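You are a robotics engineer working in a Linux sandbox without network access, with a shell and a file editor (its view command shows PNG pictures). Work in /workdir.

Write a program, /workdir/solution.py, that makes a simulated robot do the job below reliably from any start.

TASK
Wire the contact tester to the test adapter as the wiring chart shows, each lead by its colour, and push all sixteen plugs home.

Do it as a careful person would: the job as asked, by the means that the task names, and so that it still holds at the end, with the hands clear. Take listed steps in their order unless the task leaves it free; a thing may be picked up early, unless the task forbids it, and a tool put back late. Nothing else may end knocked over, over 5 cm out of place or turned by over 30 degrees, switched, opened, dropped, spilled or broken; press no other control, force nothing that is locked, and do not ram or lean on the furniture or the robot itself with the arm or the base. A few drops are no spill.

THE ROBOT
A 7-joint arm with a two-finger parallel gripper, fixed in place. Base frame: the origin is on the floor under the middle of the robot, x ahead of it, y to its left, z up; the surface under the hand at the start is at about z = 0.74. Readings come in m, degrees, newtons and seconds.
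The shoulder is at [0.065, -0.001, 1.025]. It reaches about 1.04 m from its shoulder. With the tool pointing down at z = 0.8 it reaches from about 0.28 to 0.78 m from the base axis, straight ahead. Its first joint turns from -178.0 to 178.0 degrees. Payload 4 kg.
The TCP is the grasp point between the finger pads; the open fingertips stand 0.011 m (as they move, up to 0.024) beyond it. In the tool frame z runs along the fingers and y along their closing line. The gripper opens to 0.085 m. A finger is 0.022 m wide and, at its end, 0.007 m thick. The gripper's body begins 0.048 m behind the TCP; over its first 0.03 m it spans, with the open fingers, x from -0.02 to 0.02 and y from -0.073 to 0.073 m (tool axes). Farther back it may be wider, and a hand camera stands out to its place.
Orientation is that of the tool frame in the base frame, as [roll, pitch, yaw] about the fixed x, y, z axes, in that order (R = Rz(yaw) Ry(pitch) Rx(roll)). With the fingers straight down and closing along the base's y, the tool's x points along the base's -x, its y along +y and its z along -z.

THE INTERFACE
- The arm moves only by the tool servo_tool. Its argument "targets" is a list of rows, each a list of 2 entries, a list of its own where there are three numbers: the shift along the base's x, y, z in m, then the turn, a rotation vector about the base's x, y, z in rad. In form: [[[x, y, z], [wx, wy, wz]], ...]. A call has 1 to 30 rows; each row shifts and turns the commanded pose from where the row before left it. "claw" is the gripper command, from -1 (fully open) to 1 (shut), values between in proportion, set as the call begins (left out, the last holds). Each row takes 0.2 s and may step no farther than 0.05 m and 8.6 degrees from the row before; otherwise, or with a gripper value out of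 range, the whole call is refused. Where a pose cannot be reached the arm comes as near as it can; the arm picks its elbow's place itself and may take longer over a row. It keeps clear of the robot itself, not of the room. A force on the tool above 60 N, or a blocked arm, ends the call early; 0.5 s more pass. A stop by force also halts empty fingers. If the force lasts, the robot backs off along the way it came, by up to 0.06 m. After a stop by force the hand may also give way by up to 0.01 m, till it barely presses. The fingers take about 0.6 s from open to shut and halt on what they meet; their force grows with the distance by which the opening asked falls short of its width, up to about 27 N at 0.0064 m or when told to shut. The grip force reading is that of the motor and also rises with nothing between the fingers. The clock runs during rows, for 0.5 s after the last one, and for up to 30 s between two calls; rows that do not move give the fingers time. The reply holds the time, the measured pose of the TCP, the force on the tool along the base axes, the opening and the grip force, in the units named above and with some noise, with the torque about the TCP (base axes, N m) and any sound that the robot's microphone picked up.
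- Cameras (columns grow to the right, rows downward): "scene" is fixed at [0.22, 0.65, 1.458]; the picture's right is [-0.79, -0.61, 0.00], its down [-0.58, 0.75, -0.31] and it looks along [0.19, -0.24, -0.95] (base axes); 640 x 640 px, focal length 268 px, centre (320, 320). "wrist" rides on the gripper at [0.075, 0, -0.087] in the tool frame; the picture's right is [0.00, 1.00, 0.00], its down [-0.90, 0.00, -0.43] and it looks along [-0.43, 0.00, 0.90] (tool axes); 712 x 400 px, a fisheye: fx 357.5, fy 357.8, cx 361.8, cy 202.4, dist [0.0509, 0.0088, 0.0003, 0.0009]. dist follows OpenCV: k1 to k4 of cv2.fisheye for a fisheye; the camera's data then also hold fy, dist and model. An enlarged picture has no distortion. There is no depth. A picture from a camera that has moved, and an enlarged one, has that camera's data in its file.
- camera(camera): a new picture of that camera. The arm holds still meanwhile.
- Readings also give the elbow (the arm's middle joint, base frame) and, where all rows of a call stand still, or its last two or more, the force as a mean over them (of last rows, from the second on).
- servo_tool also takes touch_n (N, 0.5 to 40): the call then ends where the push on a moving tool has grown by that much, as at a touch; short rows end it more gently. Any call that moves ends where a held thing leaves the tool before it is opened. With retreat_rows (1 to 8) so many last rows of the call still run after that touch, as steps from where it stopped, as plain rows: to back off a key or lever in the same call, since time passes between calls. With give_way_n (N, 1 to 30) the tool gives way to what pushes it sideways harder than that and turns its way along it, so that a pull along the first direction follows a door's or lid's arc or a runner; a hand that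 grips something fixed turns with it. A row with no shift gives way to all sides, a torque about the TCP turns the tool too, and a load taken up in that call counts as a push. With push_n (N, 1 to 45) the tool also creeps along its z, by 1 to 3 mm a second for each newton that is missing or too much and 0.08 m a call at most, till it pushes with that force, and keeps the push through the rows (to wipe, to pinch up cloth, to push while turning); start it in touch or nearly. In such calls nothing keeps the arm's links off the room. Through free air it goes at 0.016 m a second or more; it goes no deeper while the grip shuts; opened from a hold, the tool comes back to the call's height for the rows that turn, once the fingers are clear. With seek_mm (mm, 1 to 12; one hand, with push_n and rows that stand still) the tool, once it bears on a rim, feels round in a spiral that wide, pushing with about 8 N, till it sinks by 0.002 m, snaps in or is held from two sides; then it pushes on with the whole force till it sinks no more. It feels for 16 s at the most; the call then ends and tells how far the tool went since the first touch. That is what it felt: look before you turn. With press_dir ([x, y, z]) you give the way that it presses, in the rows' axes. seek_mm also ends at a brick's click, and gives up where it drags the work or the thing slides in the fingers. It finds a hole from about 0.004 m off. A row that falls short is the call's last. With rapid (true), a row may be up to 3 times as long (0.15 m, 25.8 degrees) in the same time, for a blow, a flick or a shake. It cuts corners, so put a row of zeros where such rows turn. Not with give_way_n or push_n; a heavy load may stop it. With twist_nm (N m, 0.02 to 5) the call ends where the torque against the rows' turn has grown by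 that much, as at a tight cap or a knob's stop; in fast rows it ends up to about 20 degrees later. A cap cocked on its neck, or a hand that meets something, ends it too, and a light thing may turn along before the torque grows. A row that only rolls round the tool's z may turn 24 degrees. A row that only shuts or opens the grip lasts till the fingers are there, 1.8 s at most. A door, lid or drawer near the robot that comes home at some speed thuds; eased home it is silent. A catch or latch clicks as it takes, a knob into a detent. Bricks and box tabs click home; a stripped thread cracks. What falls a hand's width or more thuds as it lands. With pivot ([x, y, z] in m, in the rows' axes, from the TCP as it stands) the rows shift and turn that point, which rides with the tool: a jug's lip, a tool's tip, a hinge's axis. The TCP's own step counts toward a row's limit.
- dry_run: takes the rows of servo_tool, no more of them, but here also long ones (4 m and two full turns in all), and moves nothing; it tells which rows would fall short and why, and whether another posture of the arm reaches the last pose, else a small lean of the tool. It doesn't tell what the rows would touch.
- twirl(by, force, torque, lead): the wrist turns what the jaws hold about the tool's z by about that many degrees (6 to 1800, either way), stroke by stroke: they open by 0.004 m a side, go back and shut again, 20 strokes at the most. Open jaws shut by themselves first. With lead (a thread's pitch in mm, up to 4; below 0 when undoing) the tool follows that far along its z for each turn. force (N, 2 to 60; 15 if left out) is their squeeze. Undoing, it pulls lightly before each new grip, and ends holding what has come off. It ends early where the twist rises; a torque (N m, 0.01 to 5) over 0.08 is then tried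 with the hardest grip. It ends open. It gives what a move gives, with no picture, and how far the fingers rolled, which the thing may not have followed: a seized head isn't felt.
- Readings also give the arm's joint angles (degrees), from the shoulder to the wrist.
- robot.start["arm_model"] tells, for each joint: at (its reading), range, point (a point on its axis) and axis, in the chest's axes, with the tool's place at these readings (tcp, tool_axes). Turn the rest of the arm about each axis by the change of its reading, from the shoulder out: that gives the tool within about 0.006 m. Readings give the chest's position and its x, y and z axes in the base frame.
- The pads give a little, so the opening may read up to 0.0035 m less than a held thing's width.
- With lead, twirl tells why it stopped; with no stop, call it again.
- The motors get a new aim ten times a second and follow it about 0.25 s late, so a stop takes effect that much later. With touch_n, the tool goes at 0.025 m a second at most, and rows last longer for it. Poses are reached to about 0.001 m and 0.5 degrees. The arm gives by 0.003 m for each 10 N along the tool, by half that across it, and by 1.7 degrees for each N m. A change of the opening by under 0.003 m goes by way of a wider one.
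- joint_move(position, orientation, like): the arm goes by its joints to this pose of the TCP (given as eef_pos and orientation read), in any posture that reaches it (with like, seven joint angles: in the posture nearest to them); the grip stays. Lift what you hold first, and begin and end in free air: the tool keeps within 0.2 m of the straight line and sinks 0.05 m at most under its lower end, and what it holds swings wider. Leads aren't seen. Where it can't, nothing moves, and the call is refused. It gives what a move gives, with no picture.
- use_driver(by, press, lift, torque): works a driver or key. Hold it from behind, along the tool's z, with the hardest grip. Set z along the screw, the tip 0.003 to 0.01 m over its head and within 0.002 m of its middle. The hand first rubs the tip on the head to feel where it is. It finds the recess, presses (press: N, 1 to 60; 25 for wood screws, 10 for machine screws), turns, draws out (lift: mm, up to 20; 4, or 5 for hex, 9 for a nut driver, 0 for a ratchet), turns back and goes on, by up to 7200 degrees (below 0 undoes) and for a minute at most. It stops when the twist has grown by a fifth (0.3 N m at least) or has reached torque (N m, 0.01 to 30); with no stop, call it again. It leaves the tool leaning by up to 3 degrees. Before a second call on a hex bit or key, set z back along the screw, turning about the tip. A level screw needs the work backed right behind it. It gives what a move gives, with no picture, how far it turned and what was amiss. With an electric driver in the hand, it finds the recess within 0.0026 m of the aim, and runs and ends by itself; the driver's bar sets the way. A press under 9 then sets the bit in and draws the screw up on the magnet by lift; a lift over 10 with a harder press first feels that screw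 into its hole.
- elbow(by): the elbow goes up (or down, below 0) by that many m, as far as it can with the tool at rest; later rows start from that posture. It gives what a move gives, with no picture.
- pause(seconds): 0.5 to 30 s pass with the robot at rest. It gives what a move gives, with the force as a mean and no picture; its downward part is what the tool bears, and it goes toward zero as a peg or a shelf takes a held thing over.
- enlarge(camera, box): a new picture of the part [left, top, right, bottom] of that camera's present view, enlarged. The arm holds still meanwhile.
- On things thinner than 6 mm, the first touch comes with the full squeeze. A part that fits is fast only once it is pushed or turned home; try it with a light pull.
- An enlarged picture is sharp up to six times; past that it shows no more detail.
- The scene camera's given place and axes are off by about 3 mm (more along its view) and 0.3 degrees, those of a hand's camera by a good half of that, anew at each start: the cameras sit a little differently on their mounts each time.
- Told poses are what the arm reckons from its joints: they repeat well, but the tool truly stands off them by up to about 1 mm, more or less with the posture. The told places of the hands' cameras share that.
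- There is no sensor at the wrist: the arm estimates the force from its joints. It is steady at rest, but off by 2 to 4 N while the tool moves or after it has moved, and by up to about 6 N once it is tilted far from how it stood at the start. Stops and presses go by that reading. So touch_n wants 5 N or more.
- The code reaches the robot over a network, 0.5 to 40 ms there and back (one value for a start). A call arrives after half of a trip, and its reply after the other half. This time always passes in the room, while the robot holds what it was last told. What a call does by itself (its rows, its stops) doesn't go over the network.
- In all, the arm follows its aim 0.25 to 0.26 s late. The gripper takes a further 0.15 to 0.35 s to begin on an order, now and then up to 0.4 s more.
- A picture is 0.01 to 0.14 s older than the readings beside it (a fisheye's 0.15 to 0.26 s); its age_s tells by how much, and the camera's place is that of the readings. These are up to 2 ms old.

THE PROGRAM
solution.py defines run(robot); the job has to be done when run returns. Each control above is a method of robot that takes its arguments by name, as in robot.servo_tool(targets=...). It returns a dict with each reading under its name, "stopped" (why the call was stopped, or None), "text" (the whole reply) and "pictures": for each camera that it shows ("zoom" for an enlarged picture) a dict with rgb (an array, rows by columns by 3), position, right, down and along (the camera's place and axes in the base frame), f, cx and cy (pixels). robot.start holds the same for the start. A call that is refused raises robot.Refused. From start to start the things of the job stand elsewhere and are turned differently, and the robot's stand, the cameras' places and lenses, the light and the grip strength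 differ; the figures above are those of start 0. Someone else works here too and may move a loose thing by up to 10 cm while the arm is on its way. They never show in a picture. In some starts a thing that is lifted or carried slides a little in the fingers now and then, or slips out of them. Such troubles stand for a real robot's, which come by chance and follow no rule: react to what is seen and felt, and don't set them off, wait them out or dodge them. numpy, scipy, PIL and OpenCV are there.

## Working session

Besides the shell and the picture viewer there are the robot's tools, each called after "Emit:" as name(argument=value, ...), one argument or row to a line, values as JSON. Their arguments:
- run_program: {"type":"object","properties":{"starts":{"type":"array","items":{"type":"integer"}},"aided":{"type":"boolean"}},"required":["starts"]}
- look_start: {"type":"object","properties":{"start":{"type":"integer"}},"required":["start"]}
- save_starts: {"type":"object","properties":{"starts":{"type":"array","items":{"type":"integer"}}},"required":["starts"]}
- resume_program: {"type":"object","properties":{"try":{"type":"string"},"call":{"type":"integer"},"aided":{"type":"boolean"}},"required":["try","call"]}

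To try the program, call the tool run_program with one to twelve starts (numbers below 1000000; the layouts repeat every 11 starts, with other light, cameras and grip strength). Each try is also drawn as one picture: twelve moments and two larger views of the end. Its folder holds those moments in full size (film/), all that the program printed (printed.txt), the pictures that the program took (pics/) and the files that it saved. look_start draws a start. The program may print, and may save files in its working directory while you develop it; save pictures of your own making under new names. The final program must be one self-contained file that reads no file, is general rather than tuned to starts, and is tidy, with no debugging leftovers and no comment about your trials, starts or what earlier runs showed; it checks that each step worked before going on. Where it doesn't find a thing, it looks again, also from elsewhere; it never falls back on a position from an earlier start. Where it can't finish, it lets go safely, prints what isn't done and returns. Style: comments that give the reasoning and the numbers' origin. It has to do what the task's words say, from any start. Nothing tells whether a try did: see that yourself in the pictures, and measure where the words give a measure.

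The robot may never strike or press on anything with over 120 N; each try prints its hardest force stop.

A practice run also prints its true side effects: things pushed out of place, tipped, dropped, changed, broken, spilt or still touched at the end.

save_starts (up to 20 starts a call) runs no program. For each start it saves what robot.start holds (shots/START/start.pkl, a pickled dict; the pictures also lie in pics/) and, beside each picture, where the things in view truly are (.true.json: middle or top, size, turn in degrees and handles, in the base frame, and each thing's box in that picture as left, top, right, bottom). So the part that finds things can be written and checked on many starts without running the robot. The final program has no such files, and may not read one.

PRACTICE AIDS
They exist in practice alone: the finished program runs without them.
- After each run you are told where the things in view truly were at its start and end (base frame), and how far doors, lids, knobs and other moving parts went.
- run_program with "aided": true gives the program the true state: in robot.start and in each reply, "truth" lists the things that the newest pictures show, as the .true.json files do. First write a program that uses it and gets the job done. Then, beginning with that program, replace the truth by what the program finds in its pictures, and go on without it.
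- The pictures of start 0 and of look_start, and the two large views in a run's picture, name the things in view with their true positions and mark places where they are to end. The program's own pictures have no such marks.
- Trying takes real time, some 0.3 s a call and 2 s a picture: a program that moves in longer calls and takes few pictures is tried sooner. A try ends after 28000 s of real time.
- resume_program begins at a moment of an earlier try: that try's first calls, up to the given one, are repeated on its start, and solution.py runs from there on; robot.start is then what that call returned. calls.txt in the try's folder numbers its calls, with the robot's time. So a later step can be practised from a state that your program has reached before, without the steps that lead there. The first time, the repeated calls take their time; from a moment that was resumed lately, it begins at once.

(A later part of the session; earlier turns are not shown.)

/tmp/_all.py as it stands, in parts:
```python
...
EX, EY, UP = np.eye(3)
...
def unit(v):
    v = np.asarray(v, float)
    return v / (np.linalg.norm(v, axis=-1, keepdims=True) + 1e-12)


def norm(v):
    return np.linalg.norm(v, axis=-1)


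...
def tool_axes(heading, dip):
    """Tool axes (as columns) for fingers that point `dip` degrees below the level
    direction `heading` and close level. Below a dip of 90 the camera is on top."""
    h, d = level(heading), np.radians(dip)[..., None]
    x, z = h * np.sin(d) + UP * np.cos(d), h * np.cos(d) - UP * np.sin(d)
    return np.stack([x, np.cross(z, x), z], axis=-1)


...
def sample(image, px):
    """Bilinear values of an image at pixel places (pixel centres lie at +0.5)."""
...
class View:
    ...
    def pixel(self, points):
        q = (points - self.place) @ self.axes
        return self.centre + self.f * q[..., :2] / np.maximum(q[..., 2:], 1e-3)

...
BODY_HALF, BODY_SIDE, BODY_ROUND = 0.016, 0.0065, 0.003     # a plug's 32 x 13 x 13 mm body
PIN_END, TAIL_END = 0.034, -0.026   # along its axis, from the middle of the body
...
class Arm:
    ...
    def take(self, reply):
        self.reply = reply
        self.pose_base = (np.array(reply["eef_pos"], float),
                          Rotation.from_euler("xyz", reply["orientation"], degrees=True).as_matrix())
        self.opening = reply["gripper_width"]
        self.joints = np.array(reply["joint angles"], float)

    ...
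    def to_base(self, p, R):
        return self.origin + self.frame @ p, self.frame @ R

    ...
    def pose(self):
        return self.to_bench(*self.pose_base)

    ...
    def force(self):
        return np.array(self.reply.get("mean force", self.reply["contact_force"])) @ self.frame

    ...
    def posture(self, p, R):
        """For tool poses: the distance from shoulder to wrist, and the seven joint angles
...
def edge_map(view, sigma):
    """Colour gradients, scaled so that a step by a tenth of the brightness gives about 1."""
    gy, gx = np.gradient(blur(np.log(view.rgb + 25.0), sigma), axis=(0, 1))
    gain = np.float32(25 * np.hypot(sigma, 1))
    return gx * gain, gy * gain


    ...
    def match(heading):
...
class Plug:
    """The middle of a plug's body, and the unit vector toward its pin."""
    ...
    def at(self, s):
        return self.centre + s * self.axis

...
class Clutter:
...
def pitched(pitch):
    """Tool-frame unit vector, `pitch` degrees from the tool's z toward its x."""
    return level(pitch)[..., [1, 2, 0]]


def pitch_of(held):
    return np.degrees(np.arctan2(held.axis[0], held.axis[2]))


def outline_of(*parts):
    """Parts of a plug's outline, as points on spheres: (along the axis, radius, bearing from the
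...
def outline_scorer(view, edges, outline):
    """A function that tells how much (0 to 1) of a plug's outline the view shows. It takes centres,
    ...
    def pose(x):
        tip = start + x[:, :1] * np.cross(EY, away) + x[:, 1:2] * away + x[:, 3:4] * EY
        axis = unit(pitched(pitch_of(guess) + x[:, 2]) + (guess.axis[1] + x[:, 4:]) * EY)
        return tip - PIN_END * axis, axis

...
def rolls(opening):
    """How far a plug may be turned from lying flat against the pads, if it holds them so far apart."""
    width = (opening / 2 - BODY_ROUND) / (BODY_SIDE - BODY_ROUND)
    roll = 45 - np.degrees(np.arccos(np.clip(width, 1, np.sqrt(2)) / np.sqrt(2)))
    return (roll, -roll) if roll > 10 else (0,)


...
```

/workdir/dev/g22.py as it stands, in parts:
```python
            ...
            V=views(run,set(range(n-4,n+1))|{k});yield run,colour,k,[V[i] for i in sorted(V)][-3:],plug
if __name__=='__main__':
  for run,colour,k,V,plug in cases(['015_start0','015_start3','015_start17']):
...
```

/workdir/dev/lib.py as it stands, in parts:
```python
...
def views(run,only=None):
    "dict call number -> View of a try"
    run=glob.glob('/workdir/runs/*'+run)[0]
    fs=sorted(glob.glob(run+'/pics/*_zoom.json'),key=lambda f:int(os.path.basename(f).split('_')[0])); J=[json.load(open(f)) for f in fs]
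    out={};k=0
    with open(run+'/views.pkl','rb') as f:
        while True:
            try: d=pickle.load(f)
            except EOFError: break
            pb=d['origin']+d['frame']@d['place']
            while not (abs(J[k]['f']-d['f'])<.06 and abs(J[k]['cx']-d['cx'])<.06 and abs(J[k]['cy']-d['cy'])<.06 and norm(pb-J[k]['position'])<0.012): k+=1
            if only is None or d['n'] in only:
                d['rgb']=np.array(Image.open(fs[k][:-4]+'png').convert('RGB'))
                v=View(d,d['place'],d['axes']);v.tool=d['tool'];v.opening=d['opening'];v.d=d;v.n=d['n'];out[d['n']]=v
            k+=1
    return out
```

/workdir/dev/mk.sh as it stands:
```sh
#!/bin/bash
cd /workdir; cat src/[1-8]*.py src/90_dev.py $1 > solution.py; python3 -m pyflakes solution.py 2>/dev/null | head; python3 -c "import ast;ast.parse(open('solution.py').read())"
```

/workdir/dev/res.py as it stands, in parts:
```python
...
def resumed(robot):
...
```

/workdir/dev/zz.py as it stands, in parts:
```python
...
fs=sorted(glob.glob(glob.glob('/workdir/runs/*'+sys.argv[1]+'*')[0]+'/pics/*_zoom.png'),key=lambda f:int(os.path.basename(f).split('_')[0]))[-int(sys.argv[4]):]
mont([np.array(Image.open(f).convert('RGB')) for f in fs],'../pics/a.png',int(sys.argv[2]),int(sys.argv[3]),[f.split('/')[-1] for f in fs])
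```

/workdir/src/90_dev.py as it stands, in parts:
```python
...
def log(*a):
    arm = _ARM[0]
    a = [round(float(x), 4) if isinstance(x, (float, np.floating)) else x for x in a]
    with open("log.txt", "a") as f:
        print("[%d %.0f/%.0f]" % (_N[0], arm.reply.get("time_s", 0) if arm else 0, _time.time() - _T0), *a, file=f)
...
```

View /workdir/pics/a.png

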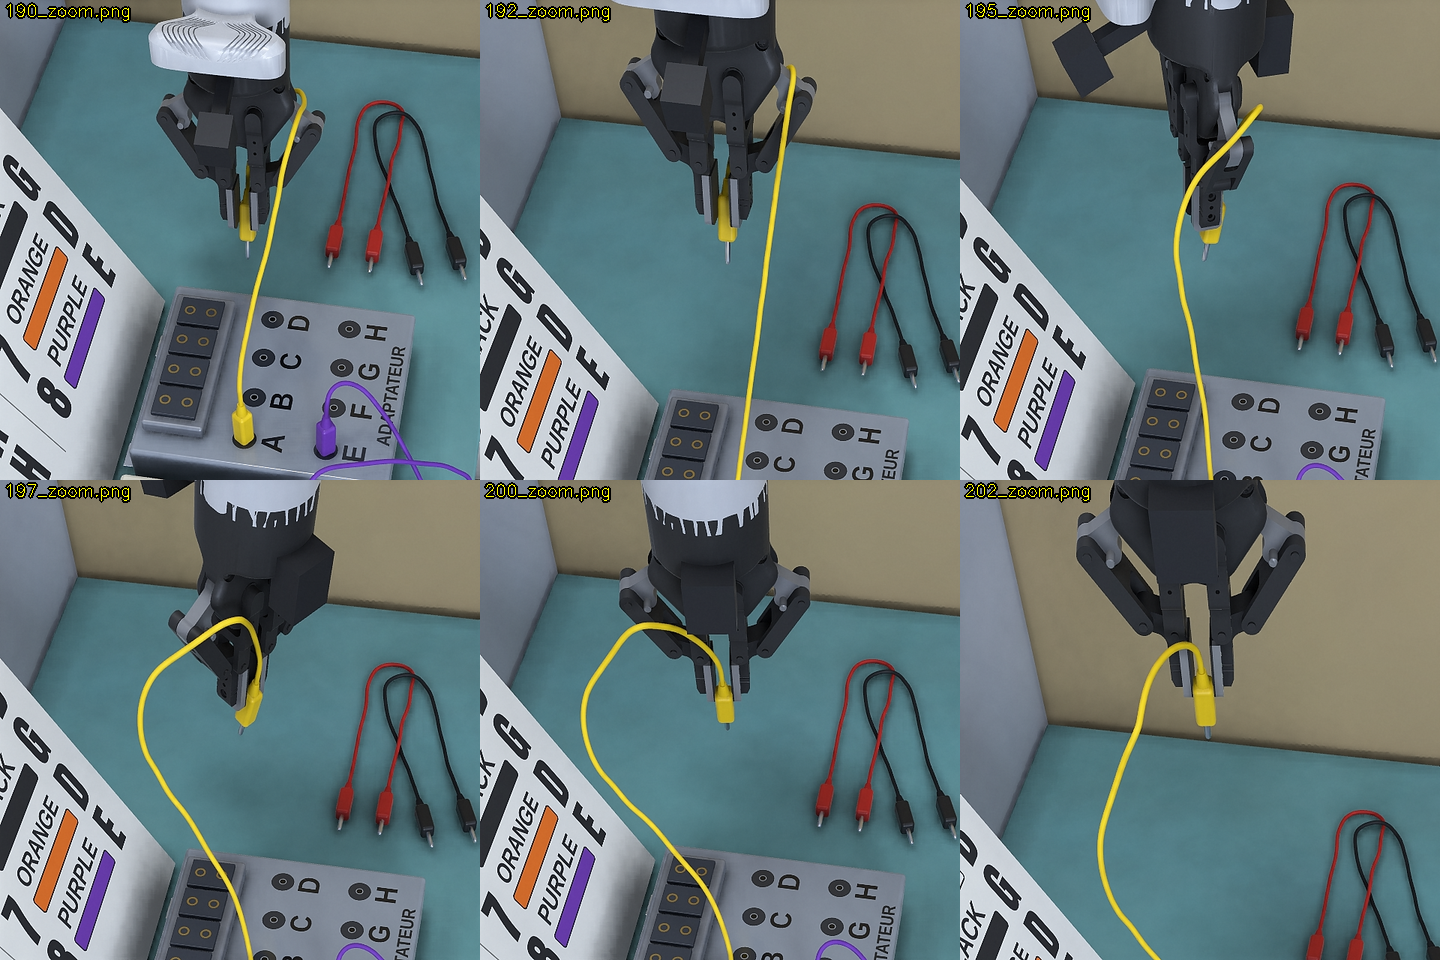

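```bash
cd /workdir/dev; cat > e13.py <<'E'
def run(robot):
    job, w, arm = resumed(robot)
    def st(t): print(t, arm.pose[0].round(3), arm.joints, arm.force.round(1), arm.opening, arm.reply["stopped"] and arm.reply["stopped"][:120], arm.heard, arm.reply["time_s"])
    st("start")
    def jm(p, R):
        like = arm.posture(p, R)[1]
        pb, Rb = arm.to_base(p, R)
        try:
            arm.take(robot.joint_move(position=pb.tolist(), orientation=Rotation.from_matrix(Rb).as_euler("xyz", degrees=True).tolist(), like=like.tolist()))
            arm.aim_base = arm.pose_base
            print(like.round(0), arm.reply["text"][:100]); st("jm"); return True
        except robot.Refused as e: print(like.round(0), "refused", e)
    p, R = arm.aim
    if not jm(p, R):
        q = arm.shoulder * [1, 1, 0] + [0.1, 0.5, 0.35]
        for dip in (80., 60., 45.):
            if jm(q, tool_axes(80., dip)): break
E
python3 res.py 017_start6 22 e13.py; grep -n "survey\|ROUTE" ../runs/017_start9/log.txt | awk -F'[][ ]' '$2>=335 && $2<=360' ; grep calib ../runs/017_start*/log.txt | cut -d/ -f3- | sed 's/log.txt.*calib//' 
```

```text
{} None
177:[341 501/668] survey [-0.13 -0.01  0.  ] 0.0 75.0 -0.4783
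179:[345 506/674] survey [ 0.063 -0.033  0.05 ] 0.0 75.0 -0.7942
181:[349 510/680] survey [ 0.263 -0.033  0.05 ] 0.0 75.0 -0.6579
183:[353 514/684] survey [-0.13 -0.13  0.  ] 80.0 50.0 1.9966
186:[356 518/687] survey [-0.13 -0.01  0.  ] 0.0 75.0 -0.5824
017_start0/ 43 0.0871 [0.2876 0.4688 0.7406] -45.0142 [ 0.1707 -0.4925  0.2843]
017_start1/ 43 0.1234 [0.3938 0.4335 0.7404] -45.0605 [ 0.0711 -0.5425  0.2845]
017_start10/ 44 0.1097 [0.3585 0.5383 0.74  ] -45.0516 [ 0.1702 -0.5915  0.2847]
017_start17/ 44 0.0931 [0.4643 0.4345 0.7416] -45.0593 [ 0.0221 -0.5929  0.2832]
017_start2/ 43 0.1063 [0.3225 0.4325 0.7406] -44.9826 [ 0.1201 -0.4916  0.2844]
017_start3/ 41 0.0903 [0.2518 0.4331 0.7402] -45.0842 [ 0.1712 -0.4416  0.2845]
017_start4/ 43 0.1309 [0.3578 0.4688 0.74  ] -45.0793 [ 0.1218 -0.5417  0.2849]
017_start5/ 43 0.1396 [0.4282 0.469  0.7398] -45.1431 [ 0.0728 -0.5918  0.2851]
017_start6/ 43 0.1551 [0.4661 0.434  0.7396] -45.2831 [ 0.0226 -0.5938  0.2851]
017_start7/ 43 0.1093 [0.3222 0.3622 0.7405] -44.7894 [ 0.069  -0.4419  0.2842]
017_start8/ 43 0.1372 [0.429  0.3982 0.7403] -45.0306 [ 0.021  -0.5423  0.2845]
017_start9/ 42 0.1432 [0.2878 0.3976 0.7407] -45.0333 [ 0.1204 -0.4423  0.2841]
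```

Emit:
resume_program(
  try="017_start6",
  call=22,
  aided=true,
)

```text
start 6: the program ran to its end; ended at 53 s after 2 calls; force stops 0; side effects: none; picture: runs/022_start6/film.png
truly, at the start (base frame, m): red test lead middle [0.88, 0.028, 0.744]; red test plug middle [0.76, 0.057, 0.746], turned 83.0 degrees; red test plug middle [0.774, 0.092, 0.746], turned 89.0 degrees; blue test lead middle [0.352, 0.604, 0.743]; blue test plug middle [0.419, 0.499, 0.746], turned 129.0 degrees; blue test plug middle [0.449, 0.526, 0.746], turned 128.0 degrees; yellow test lead middle [0.935, 0.117, 0.743]; yellow test plug middle [0.854, 0.207, 0.746], turned -140.0 degrees; yellow test plug middle [0.885, 0.233, 0.746], turned 158.0 degrees; green test lead middle [0.2, 0.456, 0.742]; green test plug middle [0.302, 0.386, 0.746], turned -147.0 degrees; green test plug middle [0.319, 0.423, 0.746], turned -155.0 degrees; white test lead middle [0.344, 0.688, 0.743]; white test plug middle [0.436, 0.604, 0.746], turned 145.0 degrees; white test plug middle [0.457, 0.638, 0.746], turned 147.0 degrees; black test lead middle [0.77, -0.071, 0.743]
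truly, at the end (base frame, m): red test lead middle [0.88, 0.028, 0.744]; red test plug middle [0.76, 0.057, 0.746], turned 83.0 degrees; red test plug middle [0.774, 0.092, 0.746], turned 89.0 degrees; blue test lead middle [0.352, 0.604, 0.743]; blue test plug middle [0.419, 0.499, 0.746], turned 129.0 degrees; blue test plug middle [0.449, 0.526, 0.746], turned 128.0 degrees; yellow test lead middle [0.935, 0.117, 0.743]; yellow test plug middle [0.854, 0.207, 0.746], turned -140.0 degrees; yellow test plug middle [0.885, 0.233, 0.746], turned 158.0 degrees; green test lead middle [0.2, 0.456, 0.742]; green test plug middle [0.302, 0.386, 0.746], turned -147.0 degrees; green test plug middle [0.319, 0.423, 0.746], turned -155.0 degrees; white test lead middle [0.344, 0.688, 0.743]; white test plug middle [0.436, 0.604, 0.746], turned 145.0 degrees; white test plug middle [0.457, 0.638, 0.746], turned 147.0 degrees; black test lead middle [0.77, -0.071, 0.743]
start [ 0.345 -0.009  0.267] [  43.    70.5  112.4   51.2   92.7 -105.6 -175.4] [-0.8  0.9  0. ] 0.0851 None  39.1
[ 19.  44.   0.  50.   8.  75. -29.] time_s: 53.0
eef_pos: [0.7021, 0.1823, 1.0067]
orientation: [178.3, -13.5, -8.0]
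contact_force: [0.2
jm [ 0.345 -0.009  0.267] [ 19.5  44.1   0.6  49.5   7.5  75.3 -28.5] [-0.4  0.6 -0.8] 0.0851 None  53.0
```

```bash
cd /workdir/dev; cat > hs.py <<'E'
import glob,re,sys,numpy as np
A=[]
for d in sorted(glob.glob('/workdir/runs/%s*'%sys.argv[1])):
    s=d.split('start')[-1]; L=[re.match(r'\[(\d+) \S+\s+(.*)',l) for l in open(d+'/log.txt')]; L=[(int(m[1]),m[2]) for m in L if m and not m[2].startswith(('ring','HEARD','ROUTE'))]
    for i,(n,t) in enumerate(L):
        if t.startswith('held'):
            x=[float(a) for a in re.findall(r'-?\d+\.?\d*',t)]
            kind='wall' if L[i-1][1].startswith('swivelled') else 'panel'
            nx=L[i+1][1]; fl=None
            if nx.startswith('peck'): fl=[float(a) for a in re.findall(r'-?\d+\.?\d*',nx)][5]
            A.append((kind,x[3],x[4],fl))
            if (kind=='panel' and (np.hypot(x[5],x[7])>2.5 or abs(x[8])>6 or (fl is not None and abs(fl+.6)>2.5))) or (kind=='wall' and (x[4]<0.55 or abs(x[3]-13)>7)): print(s,n,kind,x[:5],'moved',x[5:9],'floor',fl)
for k in('wall','panel'):
    a=np.array([(p,s) for kk,p,s,f in A if kk==k]); print(k,len(a),np.percentile(a,[2,10,50,90,98],axis=0).T)
E
python3 hs.py 017
```

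```text
0 585 wall [-7.0, -0.2, 21.5, 6.0, 0.53] moved [-0.5, -0.2, -4.2, -2.0] floor None
1 38 wall [-5.2, -0.3, 22.1, 25.8, 0.72] moved [0.5, -0.3, -2.6, 7.4] floor None
1 80 panel [-6.4, -0.2, 28.2, 11.3, 0.71] moved [0.9, 0.0, 3.5, -0.4] floor -0.9
1 217 wall [-13.7, -0.3, 27.7, 20.6, 0.72] moved [-0.4, -0.1, 1.4, 10.7] floor None
1 308 panel [-8.4, -0.3, 26.0, 27.4, 0.64] moved [1.8, -0.1, 0.9, 7.3] floor None
1 740 wall [-8.0, -0.2, 22.9, 11.6, 0.53] moved [0.0, -0.1, -4.1, 5.0] floor None
1 776 wall [-6.8, -0.2, 22.7, 11.2, 0.52] moved [-0.1, -0.2, -2.3, 2.8] floor None
10 41 wall [-9.2, 0.2, 23.0, 22.8, 0.63] moved [-0.3, 0.4, -2.7, 12.3] floor None
10 224 wall [-13.9, 0.2, 21.2, 27.2, 0.68] moved [0.1, -0.2, -5.9, 19.0] floor None
10 230 wall [-13.7, 0.3, 19.2, 1.6, 0.59] moved [-2.2, 0.3, -2.1, -6.1] floor None
10 267 wall [-8.4, 0.2, 22.7, 4.5, 0.58] moved [-2.9, 0.1, -0.0, -4.2] floor None
10 304 wall [-11.2, 0.2, 21.4, 23.8, 0.63] moved [-0.5, 0.0, -4.9, 14.6] floor None
10 307 panel [-13.5, -0.3, 23.8, 51.8, 0.64] moved [10.8, -1.1, -7.7, 28.1] floor None
10 313 wall [-12.8, 0.3, 22.2, 1.2, 0.64] moved [-3.1, 0.3, -2.3, -10.4] floor None
10 797 wall [-4.8, 0.2, 30.2, 38.9, 0.7] moved [-3.8, 0.4, 6.1, -6.4] floor None
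10 921 panel [-1.0, 0.4, 22.6, 20.0, 0.74] moved [6.2, 1.1, 0.4, 8.3] floor -1.1
10 971 panel [-7.0, 0.1, 21.0, 19.0, 0.66] moved [-0.5, 0.1, 0.5, 6.8] floor -3.4
10 1035 wall [7.3, 0.2, 7.7, 119.2, 0.52] moved [39.3, -0.5, -71.1, 112.5] floor None
10 1383 wall [-8.7, 0.9, 20.9, 3.8, 0.46] moved [-4.9, -0.1, -4.3, -6.1] floor None
10 1387 panel [-10.9, 0.5, 32.0, 38.1, 0.54] moved [16.5, -0.0, 3.9, 34.3] floor None
10 1393 wall [-7.1, 0.2, 33.9, -0.7, 0.42] moved [-0.3, -0.2, 1.5, -10.0] floor None
10 1396 panel [1.3, 0.7, 18.7, 30.5, 0.52] moved [25.7, -0.7, -18.4, 21.2] floor None
10 1402 wall [-15.4, -3.5, 30.8, 113.5, 0.49] moved [9.7, -2.4, -35.3, 103.1] floor None
10 1447 wall [-11.8, 0.2, 23.2, 17.1, 0.53] moved [-0.4, -0.0, -3.4, 6.6] floor None
10 1450 panel [-5.5, 0.1, 18.6, -4.5, 0.51] moved [-6.5, 0.1, -3.1, -21.6] floor 1.5
10 1493 panel [-14.7, 0.7, 26.1, 26.3, 0.63] moved [9.8, 1.1, 2.0, 30.8] floor -1.8
10 2078 wall [-7.7, 0.2, 21.5, 8.3, 0.53] moved [-0.2, 0.5, -3.6, 2.7] floor None
10 2113 wall [-6.6, 0.3, 21.7, 8.6, 0.52] moved [0.0, 0.7, -3.4, -0.2] floor None
10 2150 wall [-10.8, 0.2, 30.6, 22.8, 0.65] moved [-0.4, 0.0, 4.6, 11.2] floor None
17 602 wall [-9.8, -0.1, 20.5, 6.9, 0.51] moved [-0.9, -0.2, -5.1, -0.2] floor None
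17 640 wall [-9.8, -0.1, 24.1, 7.3, 0.54] moved [-1.1, -0.1, -1.2, -1.2] floor None
17 752 wall [-9.8, -0.2, 21.0, 20.4, 0.68] moved [-0.9, 0.0, -3.8, 10.5] floor None
2 113 wall [-11.3, 0.2, 25.4, 22.1, 0.73] moved [0.1, 0.3, -2.8, 14.4] floor None
2 415 panel [-15.4, -0.8, 31.7, 42.2, 0.56] moved [6.1, -0.8, -0.3, 22.6] floor None
2 421 wall [-12.8, 0.2, 26.7, -2.1, 0.68] moved [-2.7, 0.8, -5.5, -12.3] floor None
2 510 wall [-10.5, 0.3, 27.0, 15.7, 0.5] moved [-0.7, 0.2, 1.4, 7.5] floor None
2 545 wall [-12.1, 0.2, 27.8, 9.2, 0.52] moved [-1.1, 0.0, -0.8, 2.4] floor None
3 357 wall [-17.3, 0.2, 35.7, 26.6, 0.64] moved [0.2, -0.2, 6.5, 21.3] floor None
3 486 wall [-7.4, -0.0, 23.1, 9.1, 0.5] moved [0.0, 0.1, -1.7, 1.1] floor None
3 520 wall [-7.1, -0.1, 27.1, 8.3, 0.52] moved [-1.5, -0.0, 1.2, -0.9] floor None
3 524 panel [-2.9, -0.3, 27.7, 32.9, 0.52] moved [17.7, -0.6, -4.5, 24.6] floor None
3 532 wall [-7.2, -0.2, 27.2, 8.1, 0.52] moved [-2.3, -0.2, -1.1, 0.6] floor None
4 38 wall [-9.3, -0.5, 21.6, 20.6, 0.67] moved [0.0, -0.4, -3.8, 11.2] floor None
5 787 wall [-9.3, 0.0, 24.8, 3.5, 0.63] moved [-3.0, -0.1, 1.7, -6.3] floor None
7 155 wall [12.3, -0.5, 33.4, 5.9, 0.69] moved [3.8, -0.6, 5.6, -11.0] floor None
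7 193 panel [-3.2, 0.2, 17.3, 22.2, 0.61] moved [8.7, 1.2, -7.5, 3.9] floor 2.2
7 277 panel [-8.1, -0.3, 23.0, 37.4, 0.55] moved [3.8, -0.4, -1.9, 12.0] floor None
7 527 panel [-11.4, -0.4, 30.5, 27.3, 0.71] moved [3.4, 0.3, 1.0, 8.4] floor None
7 535 wall [-14.5, -0.4, 29.6, 3.7, 0.78] moved [-4.3, 0.1, -1.0, -4.2] floor None
8 572 wall [-9.8, -0.0, 33.3, 4.7, 0.57] moved [-2.4, 0.0, 7.6, -4.2] floor None
9 616 wall [-6.2, -0.1, 21.6, 11.7, 0.49] moved [-0.4, 0.2, -2.7, 2.2] floor None
9 654 wall [-8.7, 0.1, 23.3, 10.7, 0.46] moved [-0.4, 0.4, -3.4, 3.0] floor None
9 692 panel [-14.1, -0.1, 32.3, 29.8, 0.66] moved [3.0, -0.2, 4.5, 17.2] floor None
9 698 wall [-10.5, 0.0, 26.7, -2.0, 0.57] moved [-2.7, 0.1, -5.5, -12.9] floor None
9 701 panel [-12.2, 0.1, 29.1, 1.4, 0.67] moved [0.3, 0.0, 2.4, 3.4] floor -7.6
9 707 panel [-13.0, 0.1, 30.0, 1.8, 0.73] moved [-0.6, -0.0, 0.9, 0.4] floor -8.5
9 713 panel [-14.6, 0.0, 32.1, 4.1, 0.7] moved [-0.2, -0.2, 2.0, 2.3] floor -9.3
9 719 panel [-15.8, 0.1, 33.8, 5.4, 0.67] moved [-0.4, -0.0, 1.6, 1.3] floor -8.3
9 1067 panel [-0.7, 0.4, 27.2, 4.1, 0.57] moved [-1.1, 0.8, 4.9, -8.6] floor 4.8
9 1123 panel [-5.4, 0.0, 15.2, 16.8, 0.73] moved [-1.7, 0.2, -5.2, 4.7] floor -1.5
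9 1149 panel [-3.7, -0.4, 18.5, 69.4, 0.54] moved [23.2, -0.7, -20.6, 57.7] floor None
9 1651 panel [0.3, -0.0, 21.8, 7.0, 0.63] moved [0.3, 0.2, 2.6, -5.0] floor -0.2
wall 179 [[ 1.424   8.08   12.6    19.64   26.864 ]
 [ 0.49    0.538   0.67    0.74    0.7744]]
panel 203 [[ 1.832   7.84   13.4    21.54   37.22  ]
 [ 0.5208  0.63    0.78    0.84    0.8596]]
```

```bash
cd /workdir/dev; cat > hp.py <<'E'
from lib import *
import re
def helds(run):
    d=glob.glob('/workdir/runs/*'+run)[0]; out={}
    for l in open(d+'/log.txt'):
        m=re.match(r'\[(\d+) \S+\s+held(.*)',l)
        if m:
            x=[float(a) for a in re.findall(r'-?\d+\.?\d*',m[2])]; out[int(m[1])]=(Plug(np.array(x[:3])/1000,pitched(np.array(x[3])),x[4]),Plug(np.array(x[10:13]),pitched(np.array(x[13]))))
    return out
def flat(v,plugs=(),img=None):
    "tool-fixed picture of the held plug"
    p,R=v.tool; eye=(v.place-p)@R; c=np.array([-0.006,0,0.028]); s=unit((c-eye)*[1,0,1]); u=np.cross(EY,s)
    a,b=np.meshgrid(np.arange(-0.014,0.014,0.00016),np.arange(0.034,-0.034,-0.00016))
    im=sample(v.rgb if img is None else img,v.pixel(p+(c+a[...,None]*EY+b[...,None]*u)@R.T)).copy()
    im=(255*(im/255.)**0.6).astype(np.uint8)
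    for pl in plugs:
        for t in (PIN_END,BODY_HALF,-BODY_HALF,TAIL_END):
            q=pl.at(t)-eye; q=eye+q*((c-eye)@s)/(q@s); y=int((0.034-(q-c)@u)/0.00016); cv2.line(im,(0,y),(30,y),(255,0,255),1)
    return im
if __name__=='__main__':
    cases=[('1',308),('10',307),('2',415),('3',524),('7',193),('7',277),('7',527),('9',692),('10',921)]
    rows=[]
    for s,n in cases:
        run='017_start'+s; H=helds(run); ks=sorted(H); i=ks.index(n); ns=ks[i-1:i+2]; V=views(run,set(ns))
        for k in ns:
            im=flat(V[k],[H[k][0]]); cv2.putText(im,'%s %d p%.0f'%(s,k,pitch_of(H[k][0])),(35,14),0,0.5,(255,255,0),1); rows.append(im)
        rows.append(np.zeros((im.shape[0],20,3),np.uint8))
    Image.fromarray(np.vstack([np.hstack(rows[i:i+12]) for i in range(0,36,12)])).save('../pics/a.png')
E
python3 hp.py
```

```text
(no output)
```

View /workdir/pics/a.png

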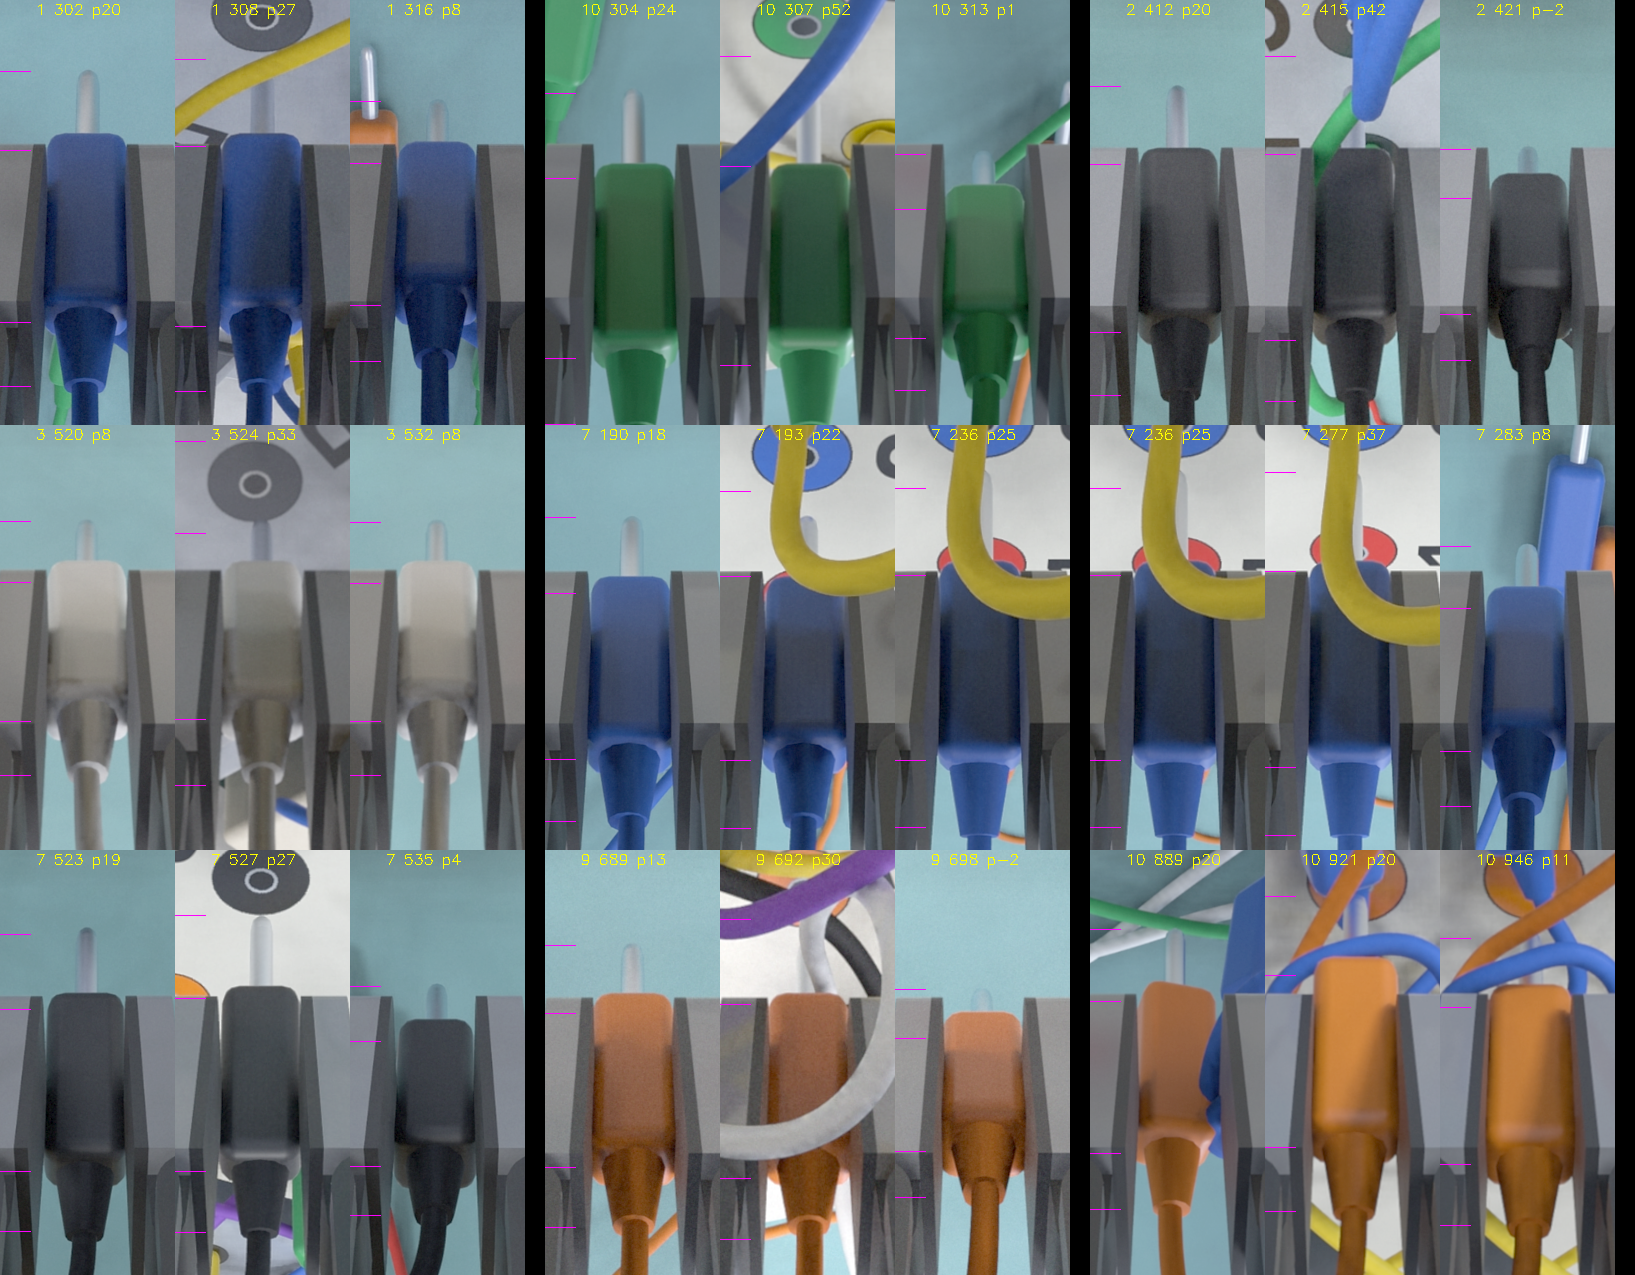

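```bash
cd /workdir/dev; cat > hq.py <<'E'
from hp import *
def body(view,pl,sharp=0.00016):
    p,R=view.tool
    edges=edge_map(view,sharp*view.f/norm(p+0.02*R[:,2]-view.place)); sc=outline_scorer(view,edges,outline_of("ends","tail"))
    return [max(sc(p+(q.centre+np.arange(-2,3)[:,None]*0.00015*EY)@R.T,np.tile(q.axis@R.T,(5,1)),r,R[:,1]).max() for r in rolls(view.opening)) for q in pl]
out=[]
for s in '0 1 2 3 7 8 9 10 17'.split():
    run='017_start'+s; H=helds(run); V=views(run,set(H))
    for n,(new,old) in H.items():
        v=V[n]; 
        if v.tool[0][0]<-0.04 or v.tool[0][0]>0.365: continue
        sh=(new.at(PIN_END)-old.at(PIN_END))@[0.85,0,0.52]*1000
        b=body(v,[new,old]); out.append((s,n,round(new.score,2),round(sh,1),round(pitch_of(new)-pitch_of(old)),round(b[0],2),round(b[1],2)))
print('small',np.percentile([o[5]-o[6] for o in out if abs(o[3])<0.7],[1,10,50,90,99]))
for o in sorted(out,key=lambda o:o[5]-o[6]):
    if abs(o[3])>=0.7: print(*o)
E
python3 hq.py
```

```text
small [-0.01    0.      0.01    0.059   0.4638]
10 1450 0.51 -7.1 -22 0.57 0.66
9 692 0.66 4.9 17 0.79 0.83
1 308 0.64 2.0 7 0.79 0.82
2 585 0.65 1.7 5 0.81 0.84
10 2117 0.69 0.7 2 0.66 0.69
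10 307 0.64 5.1 28 0.77 0.79
9 701 0.67 1.5 3 0.84 0.85
9 713 0.7 0.8 2 0.86 0.87
17 483 0.84 0.7 2 0.87 0.88
8 540 0.68 0.8 2 0.68 0.69
0 623 0.74 0.9 2 0.83 0.83
7 750 0.7 1.6 5 0.81 0.81
8 465 0.73 -1.5 -4 0.89 0.89
9 326 0.79 0.9 3 0.83 0.83
10 120 0.74 1.1 4 0.79 0.79
10 2081 0.65 0.7 2 0.69 0.69
10 233 0.71 0.8 2 0.82 0.81
3 363 0.74 -1.6 -6 0.78 0.77
10 1693 0.79 0.9 3 0.86 0.85
3 524 0.52 12.8 25 0.49 0.47
17 605 0.65 1.4 4 0.71 0.69
0 669 0.81 0.7 2 0.84 0.81
10 44 0.74 0.9 4 0.77 0.74
2 415 0.56 5.0 23 0.61 0.57
7 236 0.46 0.8 3 0.63 0.58
0 553 0.66 1.5 4 0.7 0.64
10 1387 0.54 16.1 34 0.54 0.47
7 277 0.55 2.2 12 0.74 0.65
17 446 0.76 1.0 2 0.77 0.66
7 43 0.79 1.2 3 0.83 0.65
0 375 0.8 0.7 3 0.83 0.63
9 1149 0.54 9.0 58 0.57 0.37
7 193 0.61 3.5 4 0.63 0.4
1 743 0.69 1.7 4 0.7 0.44
0 43 0.76 1.6 3 0.82 0.54
10 1493 0.63 9.3 31 0.51 0.23
10 2155 0.75 1.5 3 0.8 0.5
9 1067 0.57 1.6 -9 0.47 0.11
10 1396 0.52 12.3 21 0.47 0.09
0 313 0.75 2.0 4 0.85 0.42
1 433 0.76 2.0 5 0.89 0.44
9 1123 0.73 -4.1 5 0.8 0.31
10 946 0.67 -2.5 -1 0.86 0.33
7 527 0.71 3.4 8 0.86 0.32
1 322 0.81 1.0 0 0.84 0.28
10 921 0.74 5.6 8 0.85 0.26
9 1651 0.63 1.6 -5 0.77 0.12
1 1109 0.85 -0.8 3 0.89 0.2
1 1083 0.84 -0.9 3 0.9 0.21
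1 1032 0.78 -1.1 2 0.9 0.16
1 1057 0.79 -1.4 1 0.9 0.15
1 80 0.71 2.5 0 0.83 0.04
```

```bash
cd /workdir; ls; ls dev src; wc -l src/*; cat dev/mk.sh; cat dev/e0.py
```

```text
dev
pics
runs
shots
solution.py
src
start0
dev:
aim.py
e0.py
e1.py
e10.py
e11.py
e12.py
e13.py
e2.py
e3.py
e4.py
e5.py
e6.py
e7.py
e8.py
e9.py
frames.pkl
g1.py
g10.py
g11.py
g12.py
g13.py
g14.py
g15.py
g16.py
g17.py
g18.py
g19.py
g2.py
g20.py
g21.py
g22.py
g3.py
g4.py
g5.py
g6.py
g7.py
g8.py
g9.py
hp.py
hq.py
hs.py
lg.sh
lib.py
lib0.py
mk.sh
picks.py
res.py
sh.py
show.sh
src_v1
src_v2
th.py
tw.py
u.py
zz.py

src:
10_base.py
15_shapes.py
20_arm.py
25_see.py
30_bench.py
35_chart.py
40_plugs.py
50_work.py
60_job.py
90_dev.py
  134 src/10_base.py
   81 src/15_shapes.py
  206 src/20_arm.py
   93 src/25_see.py
  122 src/30_bench.py
   67 src/35_chart.py
  325 src/40_plugs.py
  564 src/50_work.py
  215 src/60_job.py
   41 src/90_dev.py
 1848 total
#!/bin/bash
cd /workdir; cat src/[1-8]*.py src/90_dev.py $1 > solution.py; python3 -m pyflakes solution.py 2>/dev/null | head; python3 -c "import ast;ast.parse(open('solution.py').read())"
```

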